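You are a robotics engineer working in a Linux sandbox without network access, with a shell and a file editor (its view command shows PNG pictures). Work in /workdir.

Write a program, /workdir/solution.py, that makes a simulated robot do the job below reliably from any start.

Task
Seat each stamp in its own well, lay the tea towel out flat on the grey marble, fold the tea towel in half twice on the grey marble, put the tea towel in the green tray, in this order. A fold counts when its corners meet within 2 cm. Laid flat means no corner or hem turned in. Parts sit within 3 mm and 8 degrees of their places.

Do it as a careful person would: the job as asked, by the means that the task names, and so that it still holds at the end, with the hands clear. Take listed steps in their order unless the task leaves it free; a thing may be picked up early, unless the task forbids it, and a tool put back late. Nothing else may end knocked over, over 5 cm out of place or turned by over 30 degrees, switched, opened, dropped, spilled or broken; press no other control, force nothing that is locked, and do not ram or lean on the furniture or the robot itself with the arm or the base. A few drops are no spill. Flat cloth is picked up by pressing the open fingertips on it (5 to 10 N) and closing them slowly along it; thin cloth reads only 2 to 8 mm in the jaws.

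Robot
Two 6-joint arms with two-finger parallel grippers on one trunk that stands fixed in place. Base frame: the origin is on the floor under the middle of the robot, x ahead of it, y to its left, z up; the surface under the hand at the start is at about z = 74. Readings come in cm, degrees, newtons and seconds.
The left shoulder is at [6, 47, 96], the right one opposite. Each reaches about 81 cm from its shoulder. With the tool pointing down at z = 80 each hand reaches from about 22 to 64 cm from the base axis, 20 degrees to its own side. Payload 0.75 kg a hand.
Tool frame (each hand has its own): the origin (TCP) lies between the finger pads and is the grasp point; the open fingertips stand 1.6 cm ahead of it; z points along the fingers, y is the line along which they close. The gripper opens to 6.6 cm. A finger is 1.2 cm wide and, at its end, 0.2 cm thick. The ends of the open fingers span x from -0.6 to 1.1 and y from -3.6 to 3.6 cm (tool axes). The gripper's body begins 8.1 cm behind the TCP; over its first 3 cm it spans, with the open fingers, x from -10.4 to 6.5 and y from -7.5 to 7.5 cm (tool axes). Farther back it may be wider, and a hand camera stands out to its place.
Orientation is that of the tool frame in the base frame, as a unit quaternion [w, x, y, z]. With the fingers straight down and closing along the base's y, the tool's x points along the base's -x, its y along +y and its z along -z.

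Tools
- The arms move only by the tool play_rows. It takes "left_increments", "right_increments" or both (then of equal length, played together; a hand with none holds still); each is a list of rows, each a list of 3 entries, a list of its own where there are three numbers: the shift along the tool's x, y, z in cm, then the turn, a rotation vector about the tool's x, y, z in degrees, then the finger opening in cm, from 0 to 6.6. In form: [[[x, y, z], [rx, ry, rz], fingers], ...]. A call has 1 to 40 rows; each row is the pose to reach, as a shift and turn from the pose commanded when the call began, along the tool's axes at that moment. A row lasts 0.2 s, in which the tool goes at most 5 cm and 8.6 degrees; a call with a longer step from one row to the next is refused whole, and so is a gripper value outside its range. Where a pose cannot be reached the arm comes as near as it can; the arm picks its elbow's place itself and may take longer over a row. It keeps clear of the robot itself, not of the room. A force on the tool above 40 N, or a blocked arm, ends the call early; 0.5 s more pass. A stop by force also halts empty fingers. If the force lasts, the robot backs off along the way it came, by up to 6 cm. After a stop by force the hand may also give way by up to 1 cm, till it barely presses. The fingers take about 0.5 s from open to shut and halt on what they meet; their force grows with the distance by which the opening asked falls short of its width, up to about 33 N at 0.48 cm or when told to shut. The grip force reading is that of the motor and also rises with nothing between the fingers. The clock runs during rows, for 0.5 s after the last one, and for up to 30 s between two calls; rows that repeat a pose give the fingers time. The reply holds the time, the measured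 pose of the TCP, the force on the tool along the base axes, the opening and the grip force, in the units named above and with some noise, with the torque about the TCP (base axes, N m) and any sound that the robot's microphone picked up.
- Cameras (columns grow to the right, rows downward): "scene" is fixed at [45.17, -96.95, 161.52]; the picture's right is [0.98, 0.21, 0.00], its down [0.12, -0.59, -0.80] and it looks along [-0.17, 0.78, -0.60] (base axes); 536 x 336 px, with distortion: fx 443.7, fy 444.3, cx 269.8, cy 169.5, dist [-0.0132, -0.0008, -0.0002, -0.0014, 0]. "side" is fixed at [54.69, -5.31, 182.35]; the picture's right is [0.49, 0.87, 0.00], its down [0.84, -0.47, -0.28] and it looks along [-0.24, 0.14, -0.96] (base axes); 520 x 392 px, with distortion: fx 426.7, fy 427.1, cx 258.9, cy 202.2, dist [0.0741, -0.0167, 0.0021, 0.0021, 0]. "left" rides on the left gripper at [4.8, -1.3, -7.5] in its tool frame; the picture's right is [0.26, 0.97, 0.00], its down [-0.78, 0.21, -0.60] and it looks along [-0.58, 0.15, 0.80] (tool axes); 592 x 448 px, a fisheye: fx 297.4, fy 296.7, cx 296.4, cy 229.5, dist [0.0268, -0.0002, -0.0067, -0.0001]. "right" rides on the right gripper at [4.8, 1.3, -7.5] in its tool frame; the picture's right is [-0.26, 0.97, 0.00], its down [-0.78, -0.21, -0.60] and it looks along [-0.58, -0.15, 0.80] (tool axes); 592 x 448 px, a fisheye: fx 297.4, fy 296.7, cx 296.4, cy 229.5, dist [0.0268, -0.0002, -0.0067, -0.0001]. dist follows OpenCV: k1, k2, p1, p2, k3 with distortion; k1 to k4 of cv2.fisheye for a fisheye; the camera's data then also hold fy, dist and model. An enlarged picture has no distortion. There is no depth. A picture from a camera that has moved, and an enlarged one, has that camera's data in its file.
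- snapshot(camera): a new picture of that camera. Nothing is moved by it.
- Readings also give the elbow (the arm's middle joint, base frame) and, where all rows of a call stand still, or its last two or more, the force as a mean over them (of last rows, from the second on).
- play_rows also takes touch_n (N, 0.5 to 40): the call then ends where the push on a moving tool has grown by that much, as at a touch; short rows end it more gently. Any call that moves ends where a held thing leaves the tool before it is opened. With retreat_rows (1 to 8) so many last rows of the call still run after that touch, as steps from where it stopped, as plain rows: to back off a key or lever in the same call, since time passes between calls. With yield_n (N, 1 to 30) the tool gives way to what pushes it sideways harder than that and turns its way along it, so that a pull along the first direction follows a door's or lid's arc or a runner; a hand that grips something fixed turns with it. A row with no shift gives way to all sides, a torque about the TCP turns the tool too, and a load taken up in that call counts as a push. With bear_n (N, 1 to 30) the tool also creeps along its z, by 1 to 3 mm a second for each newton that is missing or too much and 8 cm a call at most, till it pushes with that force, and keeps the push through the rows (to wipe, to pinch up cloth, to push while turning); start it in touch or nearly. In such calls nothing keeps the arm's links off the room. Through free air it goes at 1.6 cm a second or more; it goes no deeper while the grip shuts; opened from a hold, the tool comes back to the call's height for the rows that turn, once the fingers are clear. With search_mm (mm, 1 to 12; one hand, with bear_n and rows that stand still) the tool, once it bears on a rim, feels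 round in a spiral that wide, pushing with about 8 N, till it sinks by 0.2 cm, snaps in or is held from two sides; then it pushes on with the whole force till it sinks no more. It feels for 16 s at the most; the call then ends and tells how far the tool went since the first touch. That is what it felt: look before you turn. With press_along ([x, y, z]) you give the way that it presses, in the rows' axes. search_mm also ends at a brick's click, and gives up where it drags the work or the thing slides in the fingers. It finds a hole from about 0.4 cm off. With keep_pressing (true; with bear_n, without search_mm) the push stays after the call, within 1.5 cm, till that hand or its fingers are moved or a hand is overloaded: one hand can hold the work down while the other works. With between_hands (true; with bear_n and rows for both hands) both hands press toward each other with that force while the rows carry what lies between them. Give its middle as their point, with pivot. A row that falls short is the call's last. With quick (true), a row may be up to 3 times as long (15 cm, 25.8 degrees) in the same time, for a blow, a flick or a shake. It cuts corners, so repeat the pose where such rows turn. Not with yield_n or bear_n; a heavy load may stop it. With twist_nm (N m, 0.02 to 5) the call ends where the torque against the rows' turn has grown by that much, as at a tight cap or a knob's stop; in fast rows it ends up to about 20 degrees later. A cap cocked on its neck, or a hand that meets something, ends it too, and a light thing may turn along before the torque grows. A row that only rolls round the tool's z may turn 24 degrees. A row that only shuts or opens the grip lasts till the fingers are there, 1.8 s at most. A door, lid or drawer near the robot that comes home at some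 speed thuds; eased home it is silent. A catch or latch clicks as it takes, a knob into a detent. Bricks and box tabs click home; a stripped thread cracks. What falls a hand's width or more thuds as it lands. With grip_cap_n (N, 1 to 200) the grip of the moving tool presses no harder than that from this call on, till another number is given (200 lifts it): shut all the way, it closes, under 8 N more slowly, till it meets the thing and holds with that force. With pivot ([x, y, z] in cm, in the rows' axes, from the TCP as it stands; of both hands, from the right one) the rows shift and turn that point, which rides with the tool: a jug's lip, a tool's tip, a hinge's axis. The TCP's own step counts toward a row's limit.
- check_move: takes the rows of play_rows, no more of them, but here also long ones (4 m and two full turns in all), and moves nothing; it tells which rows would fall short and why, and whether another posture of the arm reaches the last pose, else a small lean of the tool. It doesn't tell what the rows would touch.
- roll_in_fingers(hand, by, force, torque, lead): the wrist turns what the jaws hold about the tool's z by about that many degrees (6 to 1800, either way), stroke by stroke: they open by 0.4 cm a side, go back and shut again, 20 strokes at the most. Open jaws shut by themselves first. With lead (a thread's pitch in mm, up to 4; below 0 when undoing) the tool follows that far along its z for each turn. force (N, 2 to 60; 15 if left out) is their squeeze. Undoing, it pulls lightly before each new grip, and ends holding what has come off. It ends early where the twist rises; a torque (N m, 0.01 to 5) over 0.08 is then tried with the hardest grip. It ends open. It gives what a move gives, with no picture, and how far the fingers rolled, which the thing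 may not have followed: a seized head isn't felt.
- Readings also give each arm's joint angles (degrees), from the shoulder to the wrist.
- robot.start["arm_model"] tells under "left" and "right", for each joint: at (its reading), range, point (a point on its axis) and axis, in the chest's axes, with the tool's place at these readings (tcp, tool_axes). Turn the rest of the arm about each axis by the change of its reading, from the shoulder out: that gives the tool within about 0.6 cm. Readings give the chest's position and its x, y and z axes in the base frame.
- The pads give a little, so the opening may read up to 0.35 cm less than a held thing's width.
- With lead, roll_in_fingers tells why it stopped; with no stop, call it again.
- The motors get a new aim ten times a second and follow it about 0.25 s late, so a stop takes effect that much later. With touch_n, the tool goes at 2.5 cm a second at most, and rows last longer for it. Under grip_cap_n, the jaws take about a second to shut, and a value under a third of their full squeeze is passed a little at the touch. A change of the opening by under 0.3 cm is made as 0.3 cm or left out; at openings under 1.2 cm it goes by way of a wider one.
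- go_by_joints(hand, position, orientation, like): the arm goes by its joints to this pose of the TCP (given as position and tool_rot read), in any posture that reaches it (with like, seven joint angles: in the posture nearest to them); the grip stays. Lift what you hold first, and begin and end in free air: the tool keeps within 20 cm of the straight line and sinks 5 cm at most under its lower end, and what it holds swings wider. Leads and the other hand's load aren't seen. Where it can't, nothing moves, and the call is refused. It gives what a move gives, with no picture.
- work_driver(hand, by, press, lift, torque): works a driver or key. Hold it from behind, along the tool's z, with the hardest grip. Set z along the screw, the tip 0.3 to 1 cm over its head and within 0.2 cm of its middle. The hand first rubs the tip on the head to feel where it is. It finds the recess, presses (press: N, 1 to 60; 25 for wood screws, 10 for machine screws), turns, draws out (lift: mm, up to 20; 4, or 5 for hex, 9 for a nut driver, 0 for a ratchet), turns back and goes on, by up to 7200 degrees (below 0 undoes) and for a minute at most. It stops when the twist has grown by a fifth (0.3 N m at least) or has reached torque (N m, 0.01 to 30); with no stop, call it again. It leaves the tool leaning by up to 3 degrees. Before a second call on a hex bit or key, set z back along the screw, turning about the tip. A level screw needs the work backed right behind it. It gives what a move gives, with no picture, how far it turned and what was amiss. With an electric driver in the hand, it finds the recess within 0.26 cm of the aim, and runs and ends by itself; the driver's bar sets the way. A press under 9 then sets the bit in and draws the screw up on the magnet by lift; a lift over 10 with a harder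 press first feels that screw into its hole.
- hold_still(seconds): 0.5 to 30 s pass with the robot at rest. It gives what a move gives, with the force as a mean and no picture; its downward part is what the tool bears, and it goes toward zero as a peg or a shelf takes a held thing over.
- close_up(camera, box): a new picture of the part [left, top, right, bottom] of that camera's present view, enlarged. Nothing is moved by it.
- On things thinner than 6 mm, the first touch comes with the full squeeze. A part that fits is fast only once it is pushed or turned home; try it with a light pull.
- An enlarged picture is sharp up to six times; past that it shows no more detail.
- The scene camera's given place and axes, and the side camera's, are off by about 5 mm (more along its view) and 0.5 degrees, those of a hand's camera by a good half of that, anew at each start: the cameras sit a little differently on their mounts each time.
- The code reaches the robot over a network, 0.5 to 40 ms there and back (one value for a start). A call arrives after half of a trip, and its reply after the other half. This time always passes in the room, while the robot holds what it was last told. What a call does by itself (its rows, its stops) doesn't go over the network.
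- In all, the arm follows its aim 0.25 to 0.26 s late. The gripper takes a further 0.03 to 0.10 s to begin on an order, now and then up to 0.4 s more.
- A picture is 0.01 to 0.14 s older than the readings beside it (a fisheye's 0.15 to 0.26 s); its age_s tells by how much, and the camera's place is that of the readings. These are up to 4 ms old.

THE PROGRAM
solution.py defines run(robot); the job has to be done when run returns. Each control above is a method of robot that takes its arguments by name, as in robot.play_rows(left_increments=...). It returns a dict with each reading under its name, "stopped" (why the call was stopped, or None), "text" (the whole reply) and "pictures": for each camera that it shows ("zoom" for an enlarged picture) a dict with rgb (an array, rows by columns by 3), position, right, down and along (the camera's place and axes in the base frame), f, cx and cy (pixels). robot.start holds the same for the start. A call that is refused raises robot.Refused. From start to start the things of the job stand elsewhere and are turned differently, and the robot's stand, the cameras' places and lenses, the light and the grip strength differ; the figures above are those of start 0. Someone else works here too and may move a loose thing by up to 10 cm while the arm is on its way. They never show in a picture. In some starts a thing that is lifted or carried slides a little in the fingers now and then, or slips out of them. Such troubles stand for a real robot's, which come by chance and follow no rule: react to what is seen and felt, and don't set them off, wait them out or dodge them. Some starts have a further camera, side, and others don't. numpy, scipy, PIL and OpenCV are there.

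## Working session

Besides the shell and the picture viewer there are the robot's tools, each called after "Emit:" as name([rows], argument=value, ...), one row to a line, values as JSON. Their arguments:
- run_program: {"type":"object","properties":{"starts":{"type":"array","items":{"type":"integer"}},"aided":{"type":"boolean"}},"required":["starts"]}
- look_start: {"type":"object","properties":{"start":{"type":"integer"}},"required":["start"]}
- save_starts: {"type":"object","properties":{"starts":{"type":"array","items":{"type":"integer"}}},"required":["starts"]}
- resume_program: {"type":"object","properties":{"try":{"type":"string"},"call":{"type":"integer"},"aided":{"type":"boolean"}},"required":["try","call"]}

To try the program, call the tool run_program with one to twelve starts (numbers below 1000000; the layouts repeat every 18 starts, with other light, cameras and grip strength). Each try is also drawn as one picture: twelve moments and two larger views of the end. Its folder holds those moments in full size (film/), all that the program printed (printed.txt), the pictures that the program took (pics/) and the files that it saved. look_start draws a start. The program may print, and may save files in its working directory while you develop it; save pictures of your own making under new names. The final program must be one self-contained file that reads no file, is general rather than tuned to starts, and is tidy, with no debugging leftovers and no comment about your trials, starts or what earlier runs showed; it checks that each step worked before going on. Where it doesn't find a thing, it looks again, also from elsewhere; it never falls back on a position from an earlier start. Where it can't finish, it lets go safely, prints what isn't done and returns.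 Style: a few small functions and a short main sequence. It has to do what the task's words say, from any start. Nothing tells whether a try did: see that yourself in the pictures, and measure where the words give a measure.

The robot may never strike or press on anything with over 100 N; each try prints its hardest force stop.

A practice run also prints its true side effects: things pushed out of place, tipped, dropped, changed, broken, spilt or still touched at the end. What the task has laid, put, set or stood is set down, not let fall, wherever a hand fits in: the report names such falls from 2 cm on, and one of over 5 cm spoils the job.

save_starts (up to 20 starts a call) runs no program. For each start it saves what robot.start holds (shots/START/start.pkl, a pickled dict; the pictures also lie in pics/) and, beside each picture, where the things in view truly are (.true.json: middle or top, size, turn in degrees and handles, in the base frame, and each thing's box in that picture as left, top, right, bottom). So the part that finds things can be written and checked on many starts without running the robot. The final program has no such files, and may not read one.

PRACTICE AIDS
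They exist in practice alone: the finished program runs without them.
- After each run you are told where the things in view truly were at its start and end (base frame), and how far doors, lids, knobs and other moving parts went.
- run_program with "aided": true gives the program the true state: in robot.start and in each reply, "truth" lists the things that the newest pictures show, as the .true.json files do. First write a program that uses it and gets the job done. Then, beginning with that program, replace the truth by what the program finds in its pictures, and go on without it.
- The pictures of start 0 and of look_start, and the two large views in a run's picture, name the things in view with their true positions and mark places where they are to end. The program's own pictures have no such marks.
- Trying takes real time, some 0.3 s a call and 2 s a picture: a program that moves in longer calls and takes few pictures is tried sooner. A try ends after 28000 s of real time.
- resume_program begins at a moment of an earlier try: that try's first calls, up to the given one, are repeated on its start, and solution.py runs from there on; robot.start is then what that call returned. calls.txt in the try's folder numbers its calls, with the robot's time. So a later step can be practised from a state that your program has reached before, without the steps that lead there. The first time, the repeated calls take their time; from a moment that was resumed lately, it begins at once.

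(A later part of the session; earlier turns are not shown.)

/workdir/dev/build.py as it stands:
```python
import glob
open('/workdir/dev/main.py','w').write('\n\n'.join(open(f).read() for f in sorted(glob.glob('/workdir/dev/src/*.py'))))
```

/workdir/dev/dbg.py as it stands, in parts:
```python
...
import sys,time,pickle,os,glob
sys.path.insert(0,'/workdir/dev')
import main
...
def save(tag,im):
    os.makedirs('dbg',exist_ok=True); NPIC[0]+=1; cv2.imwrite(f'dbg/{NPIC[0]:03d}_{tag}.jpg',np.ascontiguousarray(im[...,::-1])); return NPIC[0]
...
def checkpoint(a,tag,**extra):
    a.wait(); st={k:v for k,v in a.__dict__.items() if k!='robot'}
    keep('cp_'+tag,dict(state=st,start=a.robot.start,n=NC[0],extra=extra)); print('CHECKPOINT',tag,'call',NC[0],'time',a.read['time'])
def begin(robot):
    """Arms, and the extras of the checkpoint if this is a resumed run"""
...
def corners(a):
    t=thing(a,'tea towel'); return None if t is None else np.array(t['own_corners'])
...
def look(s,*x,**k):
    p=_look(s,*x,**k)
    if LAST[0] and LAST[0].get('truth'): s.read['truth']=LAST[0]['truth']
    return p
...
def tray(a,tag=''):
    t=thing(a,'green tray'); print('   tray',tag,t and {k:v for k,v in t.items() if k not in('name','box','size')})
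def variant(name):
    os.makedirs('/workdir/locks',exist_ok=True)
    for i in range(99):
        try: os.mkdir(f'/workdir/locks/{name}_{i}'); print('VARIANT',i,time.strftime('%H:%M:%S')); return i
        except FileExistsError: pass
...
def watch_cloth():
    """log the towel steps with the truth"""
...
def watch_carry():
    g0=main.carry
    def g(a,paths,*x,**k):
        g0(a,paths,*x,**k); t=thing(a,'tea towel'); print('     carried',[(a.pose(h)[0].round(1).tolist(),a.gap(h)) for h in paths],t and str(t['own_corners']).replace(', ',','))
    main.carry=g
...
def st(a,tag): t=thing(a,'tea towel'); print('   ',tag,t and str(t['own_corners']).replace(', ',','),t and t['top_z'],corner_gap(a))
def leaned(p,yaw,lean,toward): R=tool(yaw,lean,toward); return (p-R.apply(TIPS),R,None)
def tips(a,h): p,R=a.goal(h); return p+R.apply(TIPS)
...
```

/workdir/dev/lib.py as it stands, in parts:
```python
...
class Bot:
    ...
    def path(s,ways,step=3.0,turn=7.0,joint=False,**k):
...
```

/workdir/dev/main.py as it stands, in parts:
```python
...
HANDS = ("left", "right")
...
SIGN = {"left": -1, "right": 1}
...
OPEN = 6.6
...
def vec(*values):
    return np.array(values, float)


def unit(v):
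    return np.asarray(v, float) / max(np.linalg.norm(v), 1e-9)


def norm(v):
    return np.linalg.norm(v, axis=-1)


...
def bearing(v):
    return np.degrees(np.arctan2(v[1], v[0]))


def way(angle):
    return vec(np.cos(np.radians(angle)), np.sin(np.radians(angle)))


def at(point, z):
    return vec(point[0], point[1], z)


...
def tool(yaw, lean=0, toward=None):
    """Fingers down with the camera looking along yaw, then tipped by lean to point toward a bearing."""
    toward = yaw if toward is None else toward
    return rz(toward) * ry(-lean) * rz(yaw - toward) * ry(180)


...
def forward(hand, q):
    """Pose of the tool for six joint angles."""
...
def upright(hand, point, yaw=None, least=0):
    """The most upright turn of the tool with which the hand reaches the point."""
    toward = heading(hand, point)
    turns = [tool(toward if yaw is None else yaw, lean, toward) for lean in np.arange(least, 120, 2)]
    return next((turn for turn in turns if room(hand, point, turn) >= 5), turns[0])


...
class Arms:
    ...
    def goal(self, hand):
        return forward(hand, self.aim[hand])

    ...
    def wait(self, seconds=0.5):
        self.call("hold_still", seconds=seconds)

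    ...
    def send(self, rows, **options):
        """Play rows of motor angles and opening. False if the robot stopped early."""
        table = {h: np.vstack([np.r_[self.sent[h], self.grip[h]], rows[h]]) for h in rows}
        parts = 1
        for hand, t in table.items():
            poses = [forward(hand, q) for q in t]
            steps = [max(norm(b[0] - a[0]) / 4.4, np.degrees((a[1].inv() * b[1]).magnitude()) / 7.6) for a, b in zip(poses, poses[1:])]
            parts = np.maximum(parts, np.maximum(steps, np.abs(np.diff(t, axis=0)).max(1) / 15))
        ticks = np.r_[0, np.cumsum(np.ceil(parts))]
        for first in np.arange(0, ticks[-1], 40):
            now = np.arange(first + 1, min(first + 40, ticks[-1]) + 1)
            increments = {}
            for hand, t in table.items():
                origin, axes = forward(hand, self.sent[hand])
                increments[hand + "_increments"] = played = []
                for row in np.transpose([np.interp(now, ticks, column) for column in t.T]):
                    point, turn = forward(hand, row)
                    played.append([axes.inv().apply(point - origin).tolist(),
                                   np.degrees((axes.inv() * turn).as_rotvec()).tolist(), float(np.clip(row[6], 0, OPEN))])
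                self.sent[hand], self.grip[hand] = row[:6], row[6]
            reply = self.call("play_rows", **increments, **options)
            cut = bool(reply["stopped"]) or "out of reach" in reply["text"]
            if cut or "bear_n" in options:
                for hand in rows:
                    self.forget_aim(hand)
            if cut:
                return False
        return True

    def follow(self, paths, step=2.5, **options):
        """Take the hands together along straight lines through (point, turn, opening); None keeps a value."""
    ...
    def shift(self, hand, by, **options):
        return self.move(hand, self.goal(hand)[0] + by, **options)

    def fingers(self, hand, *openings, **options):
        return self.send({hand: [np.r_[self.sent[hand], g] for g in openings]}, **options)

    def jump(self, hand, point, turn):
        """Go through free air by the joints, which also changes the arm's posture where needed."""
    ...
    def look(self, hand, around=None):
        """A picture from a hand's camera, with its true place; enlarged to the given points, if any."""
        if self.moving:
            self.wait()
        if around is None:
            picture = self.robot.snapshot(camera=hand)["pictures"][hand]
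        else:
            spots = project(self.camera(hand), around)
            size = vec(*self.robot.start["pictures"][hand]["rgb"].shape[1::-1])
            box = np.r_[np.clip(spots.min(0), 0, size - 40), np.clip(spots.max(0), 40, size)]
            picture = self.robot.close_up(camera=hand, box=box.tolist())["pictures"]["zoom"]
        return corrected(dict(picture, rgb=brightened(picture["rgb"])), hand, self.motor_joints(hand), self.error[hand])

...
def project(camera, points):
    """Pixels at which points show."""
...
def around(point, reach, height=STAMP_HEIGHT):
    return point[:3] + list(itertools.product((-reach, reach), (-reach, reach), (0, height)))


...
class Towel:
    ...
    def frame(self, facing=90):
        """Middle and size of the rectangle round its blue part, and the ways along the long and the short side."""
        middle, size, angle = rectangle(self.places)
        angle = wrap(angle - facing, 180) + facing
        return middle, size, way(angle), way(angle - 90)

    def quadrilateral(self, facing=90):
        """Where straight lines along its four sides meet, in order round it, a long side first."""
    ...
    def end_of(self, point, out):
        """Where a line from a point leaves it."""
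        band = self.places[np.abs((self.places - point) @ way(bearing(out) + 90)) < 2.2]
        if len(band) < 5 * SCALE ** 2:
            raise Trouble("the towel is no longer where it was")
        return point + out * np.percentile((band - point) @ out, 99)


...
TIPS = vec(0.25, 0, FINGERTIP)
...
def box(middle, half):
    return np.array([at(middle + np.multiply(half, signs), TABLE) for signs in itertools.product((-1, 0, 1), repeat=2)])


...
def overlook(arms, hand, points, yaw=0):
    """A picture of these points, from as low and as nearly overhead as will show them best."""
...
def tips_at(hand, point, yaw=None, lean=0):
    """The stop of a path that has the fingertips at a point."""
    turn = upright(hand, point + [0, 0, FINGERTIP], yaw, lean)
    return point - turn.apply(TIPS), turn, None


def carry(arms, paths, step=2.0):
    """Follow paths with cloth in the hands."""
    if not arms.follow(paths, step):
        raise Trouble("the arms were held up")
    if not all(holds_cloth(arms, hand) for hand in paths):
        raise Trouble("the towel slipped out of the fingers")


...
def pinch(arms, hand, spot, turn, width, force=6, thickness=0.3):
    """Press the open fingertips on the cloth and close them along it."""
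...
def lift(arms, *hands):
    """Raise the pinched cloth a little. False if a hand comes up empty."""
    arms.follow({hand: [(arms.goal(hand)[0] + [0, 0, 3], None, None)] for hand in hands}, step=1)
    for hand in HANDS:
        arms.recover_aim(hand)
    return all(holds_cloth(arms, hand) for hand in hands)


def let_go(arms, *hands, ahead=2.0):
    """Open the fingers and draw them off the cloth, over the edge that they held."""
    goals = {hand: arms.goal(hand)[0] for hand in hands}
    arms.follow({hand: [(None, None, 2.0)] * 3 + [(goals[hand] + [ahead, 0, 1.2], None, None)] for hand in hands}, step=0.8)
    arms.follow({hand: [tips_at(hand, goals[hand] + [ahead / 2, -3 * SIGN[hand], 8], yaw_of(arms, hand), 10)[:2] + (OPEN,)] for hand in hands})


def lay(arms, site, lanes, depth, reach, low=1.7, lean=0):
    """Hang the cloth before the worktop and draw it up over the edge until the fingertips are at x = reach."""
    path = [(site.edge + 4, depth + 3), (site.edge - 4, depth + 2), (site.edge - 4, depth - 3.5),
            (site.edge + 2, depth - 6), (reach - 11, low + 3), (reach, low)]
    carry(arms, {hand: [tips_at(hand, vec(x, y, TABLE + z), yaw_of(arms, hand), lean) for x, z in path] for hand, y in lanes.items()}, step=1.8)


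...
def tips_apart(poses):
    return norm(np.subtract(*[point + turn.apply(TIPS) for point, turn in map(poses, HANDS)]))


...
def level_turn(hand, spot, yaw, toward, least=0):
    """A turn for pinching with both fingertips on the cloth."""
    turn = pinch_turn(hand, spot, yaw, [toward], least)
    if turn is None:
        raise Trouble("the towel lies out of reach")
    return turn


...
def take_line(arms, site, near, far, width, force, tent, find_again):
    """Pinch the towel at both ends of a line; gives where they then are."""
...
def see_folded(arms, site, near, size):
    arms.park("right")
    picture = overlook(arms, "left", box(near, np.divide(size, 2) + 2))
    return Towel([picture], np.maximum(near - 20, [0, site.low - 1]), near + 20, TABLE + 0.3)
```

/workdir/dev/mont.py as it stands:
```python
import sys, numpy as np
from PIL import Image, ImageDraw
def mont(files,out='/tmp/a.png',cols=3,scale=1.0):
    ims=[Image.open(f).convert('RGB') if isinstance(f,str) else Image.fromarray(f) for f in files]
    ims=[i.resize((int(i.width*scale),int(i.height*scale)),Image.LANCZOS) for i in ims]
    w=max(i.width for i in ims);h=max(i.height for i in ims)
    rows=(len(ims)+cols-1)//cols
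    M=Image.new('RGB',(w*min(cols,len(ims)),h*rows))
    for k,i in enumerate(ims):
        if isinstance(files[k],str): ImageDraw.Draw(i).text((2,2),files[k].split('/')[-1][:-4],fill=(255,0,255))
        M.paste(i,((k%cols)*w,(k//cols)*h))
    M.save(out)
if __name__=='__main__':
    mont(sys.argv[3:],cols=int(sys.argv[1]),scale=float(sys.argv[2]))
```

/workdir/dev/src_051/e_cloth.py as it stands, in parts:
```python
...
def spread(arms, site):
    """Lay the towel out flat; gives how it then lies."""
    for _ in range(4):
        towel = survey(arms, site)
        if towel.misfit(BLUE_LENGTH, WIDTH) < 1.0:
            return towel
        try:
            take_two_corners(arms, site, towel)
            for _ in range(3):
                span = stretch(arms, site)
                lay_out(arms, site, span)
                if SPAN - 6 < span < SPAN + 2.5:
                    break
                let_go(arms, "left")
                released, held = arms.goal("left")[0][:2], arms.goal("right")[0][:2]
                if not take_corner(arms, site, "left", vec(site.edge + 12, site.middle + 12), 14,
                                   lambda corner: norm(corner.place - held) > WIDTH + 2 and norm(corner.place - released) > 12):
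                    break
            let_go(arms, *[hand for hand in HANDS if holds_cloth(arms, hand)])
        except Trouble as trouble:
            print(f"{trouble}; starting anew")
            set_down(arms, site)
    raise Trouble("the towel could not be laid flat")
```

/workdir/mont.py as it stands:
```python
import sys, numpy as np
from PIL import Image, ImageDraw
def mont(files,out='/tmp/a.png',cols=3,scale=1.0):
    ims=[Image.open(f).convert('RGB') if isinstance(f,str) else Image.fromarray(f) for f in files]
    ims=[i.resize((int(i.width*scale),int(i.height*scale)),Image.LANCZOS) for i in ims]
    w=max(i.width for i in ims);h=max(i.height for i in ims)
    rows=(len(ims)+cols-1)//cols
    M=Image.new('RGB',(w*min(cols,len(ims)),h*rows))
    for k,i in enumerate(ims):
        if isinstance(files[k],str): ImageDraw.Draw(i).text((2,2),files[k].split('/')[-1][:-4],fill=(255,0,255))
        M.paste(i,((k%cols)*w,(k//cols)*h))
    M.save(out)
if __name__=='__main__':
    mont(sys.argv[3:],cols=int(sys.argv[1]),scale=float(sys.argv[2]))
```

View /workdir/start0/pics/000_side.png

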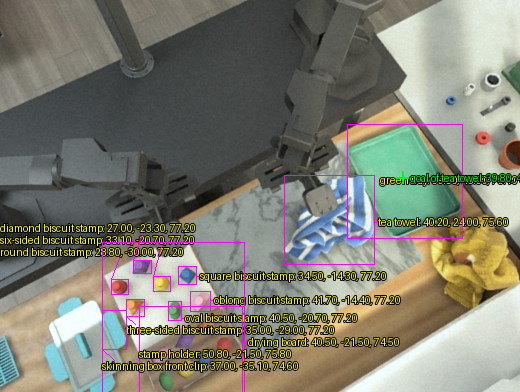

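```bash
cd /workdir
cat > solution.py <<'EOF'
import sys; sys.path.insert(0,'/workdir/dev')
from dbg import *
def run(robot):
    a,cp=begin(robot); site=cp['site']; tag=cp['tag']; seen=cp['seen']; v=variant('r061')
    watch_cloth(); F=main.FOLD
    F.update(width=(6.4,5.4)[v%2],force=7,tent=0,near=1.4)
    try:
        st(a,'start'); watch_carry()
        p,q,r,s=seen.quadrilateral(); far,near=sorted([(p+q)/2,(r+s)/2],key=lambda s:-s[0]); f=unit(far-near)
        near,far=main.take_line(a,site,near+1.4*f,far-1.6*f,F['width'],7,0,lambda s,p,f:p)
        print('apart',norm(far-near),tips_apart(a.pose))
        line,middle,half=bearing(far-near),(near+far)/2,norm(far-near)/2
        depth=15.1-F['width']/2; end=vec(site.edge+10,site.low+half+8)
        def stage(share,z): 
            spot=middle+share*(end-middle); turn=line+share*(90-line)
            return {h:[tips_at(h,at(spot-SIGN[h]*half*way(turn),74+z),turn,max(12*share,8*(h=='right')))] for h in HANDS}
        main.carry(a,stage(0,6)); main.carry(a,stage(0,depth+4)); main.carry(a,stage(.5,depth+4)); main.carry(a,stage(1,depth+4)); a.wait(1); st(a,'hang')
        sc=a.robot.start['pictures']['scene']; sp=project(sc,np.array([at(end,74+z)+[x,y,0] for z in (0,22) for x in (-8,8) for y in (-14,14)]))
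        zoom=lambda t:save(t,a.robot.close_up(camera='scene',box=np.r_[sp.min(0),sp.max(0)].tolist())['pictures']['zoom']['rgb'])
        zoom('hang')
        main.lay(a,site,{h:end[1]-SIGN[h]*half for h in HANDS},depth+1,site.edge+18,low=1.3,lean=12); st(a,'laid'); checkpoint(a,'laid',site=site); zoom('laid')
        main.let_go(a,*HANDS); zoom('free')
        seen=main.see_folded(a,site,vec(33,site.low+17),(16,22)); checkpoint(a,'packet',site=site,seen=seen)
    except (Trouble,robot.Refused) as e:
        print('FAILED',repr(e))
    except Exception:
        import traceback; print(traceback.format_exc())
EOF
python3 dev/build.py
```

```text
(no output)
```

Emit:
resume_program(try="054_start5", call=178, aided=true)

```text
start 5: the program ran to its end; ended at 351 s after 23 calls; force stops 0; side effects: tea towel is still touched; picture: runs/061_start5/film.png
truly, at the start (base frame, cm): round biscuit stamp middle [28.0, -28.7, 77.2], turned -90.0 degrees; square biscuit stamp middle [37.0, -12.3, 77.2], turned -32.0 degrees; six-sided biscuit stamp middle [28.0, -21.5, 77.2], turned -75.0 degrees; oval biscuit stamp middle [34.5, -21.5, 77.2], turned -40.0 degrees; three-sided biscuit stamp middle [35.0, -29.0, 77.2], turned -125.0 degrees; diamond biscuit stamp middle [28.3, -11.5, 77.2], turned 63.0 degrees; oblong biscuit stamp middle [40.7, -21.5, 77.2], turned -80.0 degrees; tea towel middle [40.1, 14.5, 75.9], its own corners [[42.6, 0.1, 74.1], [46.3, 14.8, 74.1], [33.3, 25.6, 74.1], [31.4, 11.6, 74.2]], 23% lying open; grey marble top [41.0, 15.0, 74.0], turned -90.0 degrees; towel tray top [40.1, 47.7, 74.4], turned -83.0 degrees; drying board middle [40.5, -21.5, 74.5], turned -90.0 degrees; stamp holder middle [50.8, -21.5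, 75.8], turned -90.0 degrees; skinning box front clip middle [37.0, -35.1, 74.6], turned to 0.0 degrees (shut 0.0, open 90.0); green tray middle [40.1, 47.7, 75.1], turned -83.0 degrees; skinning box lid middle [37.0, -42.5, 75.7], turned -180.0 degrees; skinning box right clip middle [26.7, -42.5, 74.6], turned to 0.0 degrees (shut 0.0, open 90.0)
truly, at the end (base frame, cm): round biscuit stamp middle [28.0, -28.7, 77.2], turned -90.0 degrees; square biscuit stamp middle [37.0, -12.3, 77.2], turned -32.0 degrees; six-sided biscuit stamp middle [28.0, -21.5, 77.2], turned -75.0 degrees; oval biscuit stamp middle [34.5, -21.5, 77.2], turned -40.0 degrees; three-sided biscuit stamp middle [35.0, -29.0, 77.2], turned -125.0 degrees; diamond biscuit stamp middle [28.3, -11.5, 77.2], turned 63.0 degrees; oblong biscuit stamp middle [40.7, -21.5, 77.2], turned -80.0 degrees; tea towel middle [17.7, 7.2, 80.5], its own corners [[18.2, -3.4, 73.7], [18.0, -2.8, 73.3], [17.2, -2.9, 73.5], [17.7, -3.8, 76.1]], 9% lying open; grey marble top [41.0, 15.0, 74.0], turned -90.0 degrees; towel tray top [40.1, 47.7, 74.4], turned -83.0 degrees; drying board middle [40.5, -21.5, 74.5], turned -90.0 degrees; green tray middle [40.1, 47.7, 75.1], turned -83.0 degrees; skinning box front clip middle [37.0, -35.1, 74.6], turned to 0.0 degrees (shut 0.0, open 90.0); stamp holder middle [50.8, -21.5, 75.8], turned -90.0 degrees; skinning box right clip middle [26.7, -42.5, 74.6], turned to 0.0 degrees (shut 0.0, open 90.0)
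truly, parts that move: skinning box front clip turns from 0 (shut) to 90 (open) degrees: 0 at the start, 0 to 0 on the way, 0 at the end; skinning box right clip turns from 0 (shut) to 90 (open) degrees: 0 at the start, 0 to 0 on the way, 0 at the end; skinning box back clip turns from 0 (shut) to 90 (open) degrees: 0 at the start, 0 to 0 on the way, 0 at the end
```

```bash
cd /workdir; d=$(ls -d runs/* | tail -1); echo $d; cat $d/log.txt; ls $d/dbg; python3 dev/mont.py 2 0.9 $d/dbg/*.jpg
```

```text
runs/061_start5
resumed /workdir/runs/054_start5/cp_half.pkl
VARIANT 0 06:39:38
    start [[25.5,-8.3,74.1],[25.7,-7.9,74.1],[26.5,23.4,74.6],[26.3,22.9,74.8]] 75.3 MAX 31.7 01/23 0.4 0.6 03/12 31.2 31.3
[318s/29] pinch left spot [46.   7.3] miss [ 0.4 -0.   0.1] lean 1 w 6.4 gap 0.3 nearest c3 23.5
[338s/111] pinch right spot [28.2  7.6] miss [0.  0.4 0.4] lean 8 w 6.4 gap 0.41 nearest c3 11.4
[340s/117] lift right True [0.41] [[25.8,-4.5,74.1],[26.1,-4.1,74.1],[26.9,20.0,74.9],[26.3,18.7,74.3]] 0.4 top 79.6
apart 17.811895614086506 18.463200725516845
     carried [([46.1, 7.6, 80.8], 0.3), ([28.1, 7.2, 81.4], 0.41)] [[25.7,-3.4,74.1],[26.0,-2.9,74.1],[25.9,17.9,74.9],[25.3,16.6,74.4]]
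     carried [([45.9, 7.3, 90.7], 0.3), ([28.4, 7.2, 91.4], 0.41)] [[25.6,8.1,77.2],[26.4,9.0,76.6],[25.6,9.7,77.1],[25.3,9.1,78.4]]
     carried [([39.4, 13.9, 90.6], 0.3), ([27.0, 1.1, 91.3], 0.41)] [[25.0,-0.6,77.1],[25.2,0.2,76.5],[24.1,0.3,76.8],[24.3,-0.3,78.3]]
     carried [([29.1, 16.8, 90.9], 0.3), ([29.2, -1.6, 91.3], 0.41)] [[29.9,-3.8,77.1],[29.0,-3.1,76.4],[28.3,-3.8,76.6],[28.9,-4.3,78.1]]
    hang [[29.9,-3.7,77.1],[29.2,-3.0,76.4],[28.4,-3.8,76.6],[28.9,-4.3,78.1]] 92.1 MAX 2.2 01/23 1.2 1.7 03/12 1.5 1.1
   note: 350.9 play_rows ["left hand out of reach, approached as far as the arm can: row 13 (row 13: the arm would meet the robot's body; short by 0.6 cm and 0.0 degrees)", "right hand out of reach, approached as far as the arm can: row 13 (row 13: the arm would meet the robot's body; short by 0.4 cm and 0.0 degrees)"]
[351s] lay raised the arms were held up
FAILED Trouble('the arms were held up')
001_hang.jpg
```

View /tmp/a.png

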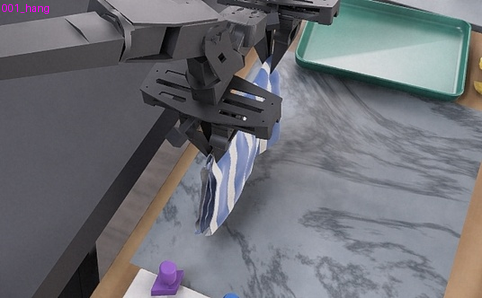

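```bash
cd /workdir; for r in 056 057 058; do echo == $r; cut -c1-230 runs/${r}_start5/log.txt | grep -v "sink miss" | head -24; done
```

```text
== 056
resumed /workdir/runs/054_start5/cp_half.pkl
VARIANT 0 06:02:04
[318s/29] pinch left spot [45.6  7.3] miss [ 0.5 -0.2  0.1] lean 1 w 4.2 gap 0.35 nearest c3 24.1
   towel  [[30.5, -6.9, 74.1], [30.7, -6.4, 74.1], [31.7, 21.7, 74.6], [31.4, 21.3, 74.8]] 0.39 top 83.9
[341s/124] pinch right spot [29.8  7.5] miss [-0.   0.5  0.4] lean 8 w 4.2 gap 0.51 nearest c3 11.8
[342s/130] lift left right True [0.35, 0.46] [[31.4,-4.5,74.1],[31.5,-4.0,74.1],[31.9,19.3,74.7],[31.4,18.7,74.7]] 0.31 top 86.6
   note: 343.5 play_rows ['stopped in row 5 (right hand): the force on the tool passed its limit at 40 N (the readings are from after the stop) (hand on the other arm); the commanded pose is now the measured one']
FAILED Trouble('the arms were held up')
== 057
resumed /workdir/runs/054_start5/cp_half.pkl
VARIANT 1 06:05:19
[318s/31] pinch left spot [45.6  7.3] miss [ 0.5 -0.2  0.2] lean 1 w 4.2 gap 0.86 nearest c3 23.8
   towel  [[27.2, -8.3, 74.1], [27.3, -7.8, 74.1], [29.4, 23.1, 74.5], [29.1, 22.6, 74.7]] 0.47 top 76.5
[340s/143] pinch right spot [28.6  7.6] miss [0.2 0.6 0.4] lean 7 w 5.6 gap 0.35 nearest c1 12.7
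[341s/150] lift left right True [0.32, 0.35] [[25.6,-4.8,74.1],[25.8,-4.4,74.1],[28.6,21.8,74.8],[27.9,20.7,74.3]] 0.42 top 78.9
     carried [([29.1, 11.3, 92.7], 0.3), ([29.3, -6.1, 92.9], 0.32)] [[29.5,-9.1,79.2],[29.0,-8.5,78.2],[28.1,-7.9,77.1],[28.6,-8.4,78.6]]
     carried [([44.2, 11.1, 77.5], 0.3), ([44.1, -6.2, 77.5], 0.32)] [[33.7,-9.7,74.2],[32.9,-9.0,74.3],[31.1,-8.2,74.8],[32.3,-8.5,74.5]]
[353s/216] lay [[33.7,-9.7,74.2],[32.9,-9.0,74.3],[31.1,-8.2,74.8],[32.3,-8.5,74.5]] 0.23 top 78.2
[361s/240] let_go left right [[33.6,-9.7,74.2],[32.8,-9.0,74.3],[31.0,-8.1,74.8],[32.3,-8.5,74.5]] 0.26 top 76.3
[367s/249] see_folded sides [20.19 17.   20.94 14.63] misfit 1.46 [[33.6,-9.7,74.2],[32.8,-9.0,74.3],[31.0,-8.1,74.8],[32.3,-8.5,74.5]] 0.26 top 76.3 MAX 3.1 01/23 1.1 1.4 03/12 1.8 2.1
CHECKPOINT packet call 207 time 368.2
[380s/273] pinch left spot [47.4  2.9] miss [ 0.2 -0.4  0.3] lean 9 w 3.0999999999999996 gap 0.0 nearest c3 18.3
[381s/278] lift left False [0.0] [[33.8,-9.6,74.2],[33.0,-8.8,74.3],[31.5,-7.9,74.9],[32.7,-8.2,74.6]] 0.26 top 76.4
FAILED Trouble('the folded towel was not caught')
== 058
resumed /workdir/runs/054_start5/cp_half.pkl
VARIANT 2 06:10:52
[322s/36] pinch left spot [43.6  7.4] miss [ 0.3 -0.4  0.1] lean 1 w 4.2 gap 0.49 nearest c3 21.8
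[324s/41] lift left True [0.46] [[27.0,-8.2,74.1],[27.2,-7.7,74.1],[29.0,23.0,74.7],[28.9,22.5,74.8]] 0.47 top 78.2
   towel  [[26.8, -8.2, 74.1], [27.0, -7.7, 74.1], [28.7, 23.4, 74.7], [28.7, 23.0, 74.8]] 0.48 top 76.1
[338s/75] pinch left spot [38.6  7.4] miss [ 0.1 -0.2  0.1] lean 1 w 4.2 gap 0.81 nearest c3 17.0
[339s/80] lift left True [0.78] [[27.0,-7.6,74.1],[27.2,-7.2,74.1],[28.9,22.2,74.9],[28.9,21.2,74.4]] 0.45 top 77.8
   towel  [[26.9, -8.0, 74.1], [27.0, -7.6, 74.1], [28.8, 23.0, 74.9], [28.9, 21.9, 74.4]] 0.47 top 76.4
   note: 352.9 play_rows ['stopped in row 2 (left hand): the held thing left the tool; the commanded pose is now the measured one']
[355s/117] pinch left spot [33.6  7.5] miss [ 0.4 -0.8  0.1] lean 2 w 4.2 gap 0.46 nearest c3 13.2
[356s/123] lift left True [0.3] [[26.6,-7.1,74.1],[26.8,-6.8,74.1],[27.6,19.7,75.0],[27.2,16.9,74.5]] 0.43 top 79.0
   towel  [[26.8, -7.9, 74.1], [26.9, -7.6, 74.1], [28.2, 21.4, 75.0], [27.6, 18.6, 74.5]] 0.46 top 76.6
[371s/155] pinch left spot [45.6  7.3] miss [ 0.3 -0.1  0.1] lean 1 w 4.2 gap 0.3 nearest c3 20.5
   towel  [[27.8, -7.7, 74.1], [28.0, -7.4, 74.1], [29.7, 21.3, 75.0], [28.9, 18.6, 74.5]] 0.43 top 77.2
[397s/253] pinch right spot [28.6  7.6] miss [0.1 0.5 0.3] lean 7 w 4.2 gap 0.54 nearest c3 8.8
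[399s/258] lift left right True [0.3, 0.51] [[26.9,-4.8,74.2],[27.1,-4.6,74.1],[29.2,19.7,75.0],[28.0,16.0,74.4]] 0.39 top 80.0
     carried [([29.2, 11.5, 92.7], 0.27), ([29.3, -5.8, 92.7], 0.51)] [[29.3,-7.1,78.4],[28.9,-6.5,78.1],[28.0,-6.4,78.4],[29.0,-7.1,82.8]]
     carried [([44.2, 11.2, 77.5], 0.3), ([44.1, -5.7, 77.2], 0.49)] [[33.1,-8.1,74.2],[32.6,-7.2,74.5],[32.8,-6.9,75.4],[37.0,-8.0,74.9]]
[411s/337] lay [[33.1,-8.1,74.2],[32.6,-7.2,74.5],[32.8,-6.9,75.4],[37.0,-8.0,74.9]] 0.22 top 78.6
[414s/348] let_go left right [[32.9,-8.0,74.2],[32.4,-7.2,74.5],[32.6,-6.9,75.4],[36.6,-8.1,75.0]] 0.26 top 76.5
[420s/356] see_folded sides [19.4  16.54 20.64 15.56] misfit 1.11 [[32.9,-8.0,74.2],[32.4,-7.2,74.5],[32.6,-6.9,75.4],[36.6,-8.1,75.0]] 0.26 top 76.5 MAX 4.3 01/23 1.0 4.2 03/12 3.8 1.0
CHECKPOINT packet call 239 time 421.1
```

```bash
cd /workdir
cat > solution.py <<'EOF'
import sys; sys.path.insert(0,'/workdir/dev')
from dbg import *
def carry_in(a,site,spot,off,high=9,lean=40):
    into=way(site.tray_turn+90); t=site.tray_turn
    path=[(spot+[3,2],3,10),(spot+[6,8],3,40),(spot+[3,16],3,70)]
    main.carry(a,{'left':[tips_at('left',at(p,74+z),turn+off) for p,z,turn in path]},1.5); st(a,'turned'); save('turned',a.robot.snapshot(camera='scene')['pictures']['scene']['rgb'])
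    path=[(site.tray-17*into,high,85+t),(site.tray-7*into,high,90+t),(site.tray,6,90+t)]
    main.carry(a,{'left':[tips_at('left',at(p,74+z),turn+off) for p,z,turn in path]},1.5); st(a,'over')
    R=tool(t+90+off,lean,t-90)
    main.carry(a,{'left':[(at(site.tray+6*into,76.2)-R.apply(TIPS),R,None)]},1.2); st(a,'in')
    a.follow({'left':[(None,None,2.0)]*3+[(a.goal('left')[0]-R.apply([0,0,6]),None,None)]},step=1); tray(a)
    pic=overlook(a,'left',box(site.tray,(14,11)),-90); save('end',pic['rgb']); st(a,'end')
def run(robot):
    a,cp=begin(robot); site=cp['site']; tag=cp['tag']; seen=cp['seen']; v=variant('r062')
    watch_cloth(); F=main.FOLD
    F.update(rwidth=6.4,rforce=7)
    try:
        st(a,'start'); watch_carry()
        p,q,r,s=seen.quadrilateral(); far,near=sorted([(p+q)/2,(r+s)/2],key=lambda s:-s[0]); f=unit(far-near)
        far=far-1.4*f; near=near+1.0*f; L=norm(far-near); tent=6.5
        near,far=main.take_line(a,site,near+(L-np.sqrt(L*L-tent*tent))*f,far,5.4,7,tent,lambda s,p,f:p)
        print('apart',norm(far-near),tips_apart(a.pose))
        line,middle,half=bearing(far-near),(near+far)/2,tips_apart(a.pose)/2
        depth=12; end=vec(site.edge+10,site.low+half+8)
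        def stage(share,z): 
            spot=middle+share*(end-middle); turn=line+share*(90-line)
            return {h:[tips_at(h,at(spot-SIGN[h]*half*way(turn),74+z),turn,max(12*share,8*(h=='right')))] for h in HANDS}
        main.carry(a,stage(0,9)); main.carry(a,stage(0,depth+4)); main.carry(a,stage(.5,depth+4)); main.carry(a,stage(1,depth+4)); a.wait(1); st(a,'hang')
        sc=a.robot.start['pictures']['scene']; sp=project(sc,np.array([at(end,74+z)+[x,y,0] for z in (0,12) for x in (-8,12) for y in (-14,14)]))
        zoom=lambda t:save(t,a.robot.close_up(camera='scene',box=np.r_[sp.min(0),sp.max(0)].tolist())['pictures']['zoom']['rgb'])
        main.lay(a,site,{h:end[1]-SIGN[h]*half for h in HANDS},14,site.edge+18,low=1.3,lean=12); st(a,'laid'); zoom('laid')
        main.let_go(a,*HANDS); zoom('free')
        seen=main.see_folded(a,site,vec(33,site.low+17),(16,22)); checkpoint(a,'packet',site=site,seen=seen)
        middle,size,along,across=seen.frame(); crest=seen.end_of(middle,across); line=bearing(across)
        spot=crest-1.0*across
        main.pinch(a,'left',spot,level_turn('left',spot,line,line),3.6,10,0.8); main.lift(a,'left'); st(a,'gripped')
        carry_in(a,site,spot,0)
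    except (Trouble,robot.Refused) as e:
        print('FAILED',repr(e))
    except Exception:
        import traceback; print(traceback.format_exc())
EOF
```

```text
(no output)
```

Emit:
resume_program(try="054_start5", call=178, aided=true)

```text
start 5: the program ran to its end; ended at 353 s after 23 calls; force stops 0; side effects: tea towel is still touched; picture: runs/062_start5/film.png
truly, at the start (base frame, cm): round biscuit stamp middle [28.0, -28.7, 77.2], turned -90.0 degrees; square biscuit stamp middle [37.0, -12.3, 77.2], turned -32.0 degrees; six-sided biscuit stamp middle [28.0, -21.5, 77.2], turned -75.0 degrees; oval biscuit stamp middle [34.5, -21.5, 77.2], turned -40.0 degrees; three-sided biscuit stamp middle [35.0, -29.0, 77.2], turned -125.0 degrees; diamond biscuit stamp middle [28.3, -11.5, 77.2], turned 63.0 degrees; oblong biscuit stamp middle [40.7, -21.5, 77.2], turned -80.0 degrees; tea towel middle [40.1, 14.5, 75.9], its own corners [[42.6, 0.1, 74.1], [46.3, 14.8, 74.1], [33.3, 25.6, 74.1], [31.4, 11.6, 74.2]], 23% lying open; grey marble top [41.0, 15.0, 74.0], turned -90.0 degrees; towel tray top [40.1, 47.7, 74.4], turned -83.0 degrees; drying board middle [40.5, -21.5, 74.5], turned -90.0 degrees; stamp holder middle [50.8, -21.5, 75.8], turned -90.0 degrees; skinning box front clip middle [37.0, -35.1, 74.6], turned to 0.0 degrees (shut 0.0, open 90.0); green tray middle [40.1, 47.7, 75.1], turned -83.0 degrees; skinning box lid middle [37.0, -42.5, 75.7], turned -180.0 degrees; skinning box right clip middle [26.7, -42.5, 74.6], turned to 0.0 degrees (shut 0.0, open 90.0)
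truly, at the end (base frame, cm): round biscuit stamp middle [28.0, -28.7, 77.2], turned -90.0 degrees; square biscuit stamp middle [37.0, -12.3, 77.2], turned -32.0 degrees; six-sided biscuit stamp middle [28.0, -21.5, 77.2], turned -75.0 degrees; oval biscuit stamp middle [34.5, -21.5, 77.2], turned -40.0 degrees; three-sided biscuit stamp middle [35.0, -29.0, 77.2], turned -125.0 degrees; diamond biscuit stamp middle [28.3, -11.5, 77.2], turned 63.0 degrees; oblong biscuit stamp middle [40.7, -21.5, 77.2], turned -80.0 degrees; tea towel middle [18.6, 7.5, 78.8], its own corners [[18.6, -2.5, 70.3], [17.8, -1.7, 69.8], [17.1, -1.2, 70.1], [17.4, -2.3, 72.0]], 8% lying open; grey marble top [41.0, 15.0, 74.0], turned -90.0 degrees; towel tray top [40.1, 47.7, 74.4], turned -83.0 degrees; drying board middle [40.5, -21.5, 74.5], turned -90.0 degrees; stamp holder middle [50.8, -21.5, 75.8], turned -90.0 degrees; skinning box front clip middle [37.0, -35.1, 74.6], turned to 0.0 degrees (shut 0.0, open 90.0); green tray middle [40.1, 47.7, 75.1], turned -83.0 degrees; skinning box right clip middle [26.7, -42.5, 74.6], turned to 0.0 degrees (shut 0.0, open 90.0)
truly, parts that move: skinning box front clip turns from 0 (shut) to 90 (open) degrees: 0 at the start, 0 to 0 on the way, 0 at the end; skinning box right clip turns from 0 (shut) to 90 (open) degrees: 0 at the start, 0 to 0 on the way, 0 at the end; skinning box back clip turns from 0 (shut) to 90 (open) degrees: 0 at the start, 0 to 0 on the way, 0 at the end
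```

```bash
cd /workdir; d=$(ls -d runs/* | tail -1); echo $d; cut -c1-250 $d/log.txt | grep -v carried; python3 dev/mont.py 3 0.8 $d/dbg/*.jpg
```

```text
runs/062_start5
resumed /workdir/runs/054_start5/cp_half.pkl
VARIANT 0 06:47:32
    start [[25.5,-8.3,74.1],[25.7,-7.9,74.1],[26.5,23.4,74.6],[26.3,22.9,74.8]] 75.3 MAX 31.7 01/23 0.4 0.6 03/12 31.2 31.3
[318s/46] pinch left spot [46.2  7.3] miss [ 0.4 -0.1  0.1] lean 0 w 5.4 gap 0.35 nearest c3 23.8
[340s/164] pinch right spot [28.9  7.6] miss [0.  0.3 0.4] lean 8 w 6.4 gap 0.73 nearest c3 11.1
[341s/171] lift right True [0.7] [[27.7,-4.5,74.1],[28.0,-4.1,74.1],[29.9,19.8,74.9],[29.1,18.8,74.3]] 0.36 top 82.3
apart 17.226372227024992 17.913990046589262
    hang [[30.0,-4.5,77.5],[29.8,-3.9,76.5],[29.1,-4.0,76.7],[29.4,-3.8,78.6]] 92.6 MAX 2.1 01/23 1.2 1.9 03/12 1.4 0.7
   note: 352.9 play_rows ["left hand out of reach, approached as far as the arm can: row 15 (row 15: the arm would meet the robot's body; short by 1.4 cm and 0.0 degrees)"]
[353s] lay raised the arms were held up
FAILED Trouble('the arms were held up')Traceback (most recent call last):
  File "/workdir/dev/mont.py", line 14, in <module>
    mont(sys.argv[3:],cols=int(sys.argv[1]),scale=float(sys.argv[2]))
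    ~~~~^^^^^^^^^^^^^^^^^^^^^^^^^^^^^^^^^^^^^^^^^^^^^^^^^^^^^^^^^^^^^
  File "/workdir/dev/mont.py", line 4, in mont
    ims=[Image.open(f).convert('RGB') if isinstance(f,str) else Image.fromarray(f) for f in files]
         ~~~~~~~~~~^^^
    fp = builtins.open(filename, "rb")
FileNotFoundError: [Errno 2] No such file or directory: 'runs/062_start5/dbg/*.jpg'
```

```bash
cd /workdir
cat > solution.py <<'EOF'
import sys,re; sys.path.insert(0,'/workdir/dev')
from dbg import *
def keepout(a,h,yaw,lean,y):
    o,R0=forward(h,a.sent[h]); out=[]
    for z in (82,85,88,91):
        rows=[]
        for x in (30,14):
            p=vec(x,y,z); R=upright(h,p,yaw,lean)
            rows.append([R0.inv().apply(p-o).tolist(),np.degrees((R0.inv()*R).as_rotvec()).tolist(),3.0])
        try:
            t=a.robot.check_move(**{h+'_increments':rows})['text']; m=re.findall(r'row 2[^\n]*?by ([\d.]+) cm',t); out.append(round(14+float(m[0]),1) if m else 14)
            if (h,z,y,yaw)==('left',82,12,90): print(t[:600])
        except a.robot.Refused as e: out.append(str(e)[:30])
    print('keepout',h,yaw,lean,y,out)
def run(robot):
    a,cp=begin(robot); site=cp['site']; seen=cp['seen']; v=variant('r063'); h='left'
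    watch_cloth()
    sc=a.robot.start['pictures']['scene']; sp=project(sc,np.array([[x,y,z] for z in (74,86) for x in (22,52) for y in (-12,27)]))
    zoom=lambda t:save(t,a.robot.close_up(camera='scene',box=np.r_[sp.min(0),sp.max(0)].tolist())['pictures']['zoom']['rgb'])
    try:
        st(a,'start'); c=corners(a); goal=(c[0]+c[1])[:2]/2; corner=(c[2]+c[3])[:2]/2; g=2.2
        for lean,inside,outside,force in ((8,1.8,1.6,6),(30,1.8,1.6,5),(8,2.4,1.6,12)):
            c=corners(a); corner=(c[2]+c[3])[:2]/2
            R=tool(0,lean,-90); w=(inside+outside)/np.cos(np.radians(lean)); spot=corner+[g,(outside-inside)/2]
            a.jump(h,*leaned(at(spot,84),0,lean,-90)[:2]); save('before',a.look(h,around(at(corner,74),4,2))['rgb'])
            main.pinch(a,h,spot,R,w,force,0.3); save('shut',a.look(h,around(at(corner,74),4,2))['rgb']); main.lift(a,h); save('up',a.look(h,around(at(corner,76),4,3))['rgb'])
            c=corners(a)
            if min(c[2,2],c[3,2])>76: break
            a.shift(h,vec(0,0,-2.5)); a.fingers(h,3,3); a.shift(h,vec(0,2,3)); st(a,'released')
        else: return
        start=tips(a,h); end=at(goal+[g,1.7],75.2); mid=(start+end)/2; r=(start[1]-end[1])/2
        for k,angs in enumerate(((25,50,75),(100,125),(150,170,180))):
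            path=[tips_at(h,vec(start[0]+(end[0]-start[0])*t/180,mid[1]+r*np.cos(np.radians(t)),75.2+12*np.sin(np.radians(t))),0) for t in angs]
            main.carry(a,{h:path},2.0); st(a,'arc'); zoom('arc')
        a.follow({h:[(None,None,2.5)]*3+[(a.goal(h)[0]+[0,-2,1.2],None,None),(a.goal(h)[0]+[0,-2,8],None,OPEN)]},step=1); st(a,'released')
        seen=main.see_folded(a,site,vec(36,4),(24,24)); checkpoint(a,'ear',site=site,seen=seen)
        for y in (12,20,30,40): keepout(a,'left',90,12,y)
        for y in (20,36): keepout(a,'left',-90,0,y)
        for y in (-15,-5,5): keepout(a,'right',90,12,y)
    except (Trouble,robot.Refused) as e:
        print('FAILED',repr(e))
    except Exception:
        import traceback; print(traceback.format_exc())
EOF
```

```text
(no output)
```

Emit:
resume_program(try="054_start5", call=178, aided=true)

```text
start 5: the program ran to its end; ended at 364 s after 52 calls; force stops 1, the hardest at 44 N; side effects: none; picture: runs/063_start5/film.png
truly, at the start (base frame, cm): round biscuit stamp middle [28.0, -28.7, 77.2], turned -90.0 degrees; square biscuit stamp middle [37.0, -12.3, 77.2], turned -32.0 degrees; six-sided biscuit stamp middle [28.0, -21.5, 77.2], turned -75.0 degrees; oval biscuit stamp middle [34.5, -21.5, 77.2], turned -40.0 degrees; three-sided biscuit stamp middle [35.0, -29.0, 77.2], turned -125.0 degrees; diamond biscuit stamp middle [28.3, -11.5, 77.2], turned 63.0 degrees; oblong biscuit stamp middle [40.7, -21.5, 77.2], turned -80.0 degrees; tea towel middle [40.1, 14.5, 75.9], its own corners [[42.6, 0.1, 74.1], [46.3, 14.8, 74.1], [33.3, 25.6, 74.1], [31.4, 11.6, 74.2]], 23% lying open; grey marble top [41.0, 15.0, 74.0], turned -90.0 degrees; towel tray top [40.1, 47.7,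 74.4], turned -83.0 degrees; drying board middle [40.5, -21.5, 74.5], turned -90.0 degrees; stamp holder middle [50.8, -21.5, 75.8], turned -90.0 degrees; skinning box front clip middle [37.0, -35.1, 74.6], turned to 0.0 degrees (shut 0.0, open 90.0); green tray middle [40.1, 47.7, 75.1], turned -83.0 degrees; skinning box lid middle [37.0, -42.5, 75.7], turned -180.0 degrees; skinning box right clip middle [26.7, -42.5, 74.6], turned to 0.0 degrees (shut 0.0, open 90.0)
truly, at the end (base frame, cm): round biscuit stamp middle [28.0, -28.7, 77.2], turned -90.0 degrees; square biscuit stamp middle [37.0, -12.3, 77.2], turned -32.0 degrees; six-sided biscuit stamp middle [28.0, -21.5, 77.2], turned -75.0 degrees; oval biscuit stamp middle [34.5, -21.5, 77.2], turned -40.0 degrees; three-sided biscuit stamp middle [35.0, -29.0, 77.2], turned -125.0 degrees; diamond biscuit stamp middle [28.3, -11.5, 77.2], turned 63.0 degrees; oblong biscuit stamp middle [40.7, -21.5, 77.2], turned -80.0 degrees; tea towel middle [35.9, 8.7, 74.2], its own corners [[24.0, -5.7, 74.2], [24.8, -6.2, 74.1], [26.4, 25.2, 74.8], [26.7, 24.3, 74.5]], 50% lying open; grey marble top [41.0, 15.0, 74.0], turned -90.0 degrees; towel tray top [40.1, 47.7, 74.4], turned -83.0 degrees; green tray middle [40.1, 47.7, 75.1], turned -83.0 degrees; grid middle [30.5, -64.0, 76.4], turned -90.0 degrees; skinning box back clip middle [37.0, -49.8, 74.6], turned to 0.0 degrees (shut 0.0, open 90.0); skinning box right clip middle [26.7, -42.5, 74.6], turned to 0.0 degrees (shut 0.0, open 90.0); skinning box middle [46.0, -64.0, 77.5], turned -90.0 degrees; skinning box lid middle [37.0, -42.5, 75.7], turned -180.0 degrees
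truly, parts that move: skinning box front clip turns from 0 (shut) to 90 (open) degrees: 0 at the start, 0 to 0 on the way, 0 at the end; skinning box right clip turns from 0 (shut) to 90 (open) degrees: 0 at the start, 0 to 0 on the way, 0 at the end; skinning box back clip turns from 0 (shut) to 90 (open) degrees: 0 at the start, 0 to 0 on the way, 0 at the end
```

```bash
cd /workdir; d=$(ls -d runs/* | tail -1); echo $d; cut -c1-330 $d/log.txt | grep -v carried; python3 dev/mont.py 4 0.6 $d/dbg/*.jpg
```

```text
runs/063_start5
resumed /workdir/runs/054_start5/cp_half.pkl
VARIANT 0 06:58:24
    start [[25.5,-8.3,74.1],[25.7,-7.9,74.1],[26.5,23.4,74.6],[26.3,22.9,74.8]] 75.3 MAX 31.7 01/23 0.4 0.6 03/12 31.2 31.3
[319s/25] pinch left spot [28.6 23. ] miss [0.1 0.2 0.1] lean 8 w 3.4334137465633017 gap 0.0 nearest c2 2.1
[321s/33] lift left False [0.0] [[25.2,-7.8,74.1],[25.5,-7.4,74.1],[26.5,23.9,74.3],[26.2,23.6,74.5]] 0.51 top 75.2
    released [[25.2,-7.8,74.1],[25.5,-7.4,74.1],[26.5,23.9,74.3],[26.2,23.6,74.6]] 75.2 MAX 31.7 01/23 0.5 0.5 03/12 31.4 31.3
[338s/56] pinch left spot [28.6 23.6] miss [ 0.6 -0.1  0.8] lean 30 w 3.925981830489455 gap 0.0 nearest c2 2.7
[340s/61] lift left False [0.0] [[25.2,-7.8,74.1],[25.5,-7.4,74.1],[26.5,23.9,74.3],[26.2,23.6,74.6]] 0.51 top 75.2
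    released [[25.2,-7.8,74.1],[25.5,-7.4,74.1],[26.5,23.9,74.3],[26.2,23.6,74.6]] 75.2 MAX 31.7 01/23 0.5 0.5 03/12 31.4 31.3
   note: 355.9 play_rows ['stopped in row 1 (left hand): the force on the tool passed its limit at 44 N (the readings are from after the stop); the commanded pose is now the measured one']
[358s/89] pinch left spot [28.6 23.4] miss [0.4 0.1 0.1] lean 9 w 4.039310290074472 gap 0.11 nearest c2 2.3
[360s/99] lift left True [0.08] [[24.0,-5.7,74.2],[24.8,-6.2,74.1],[26.6,24.8,74.8],[27.2,23.6,78.3]] 0.5 top 78.3
    released [[24.0,-5.7,74.2],[24.8,-6.2,74.1],[26.4,25.2,74.8],[26.7,24.3,74.5]] 75.6 MAX 31.4 01/23 0.9 1.0 03/12 30.1 31.4
```

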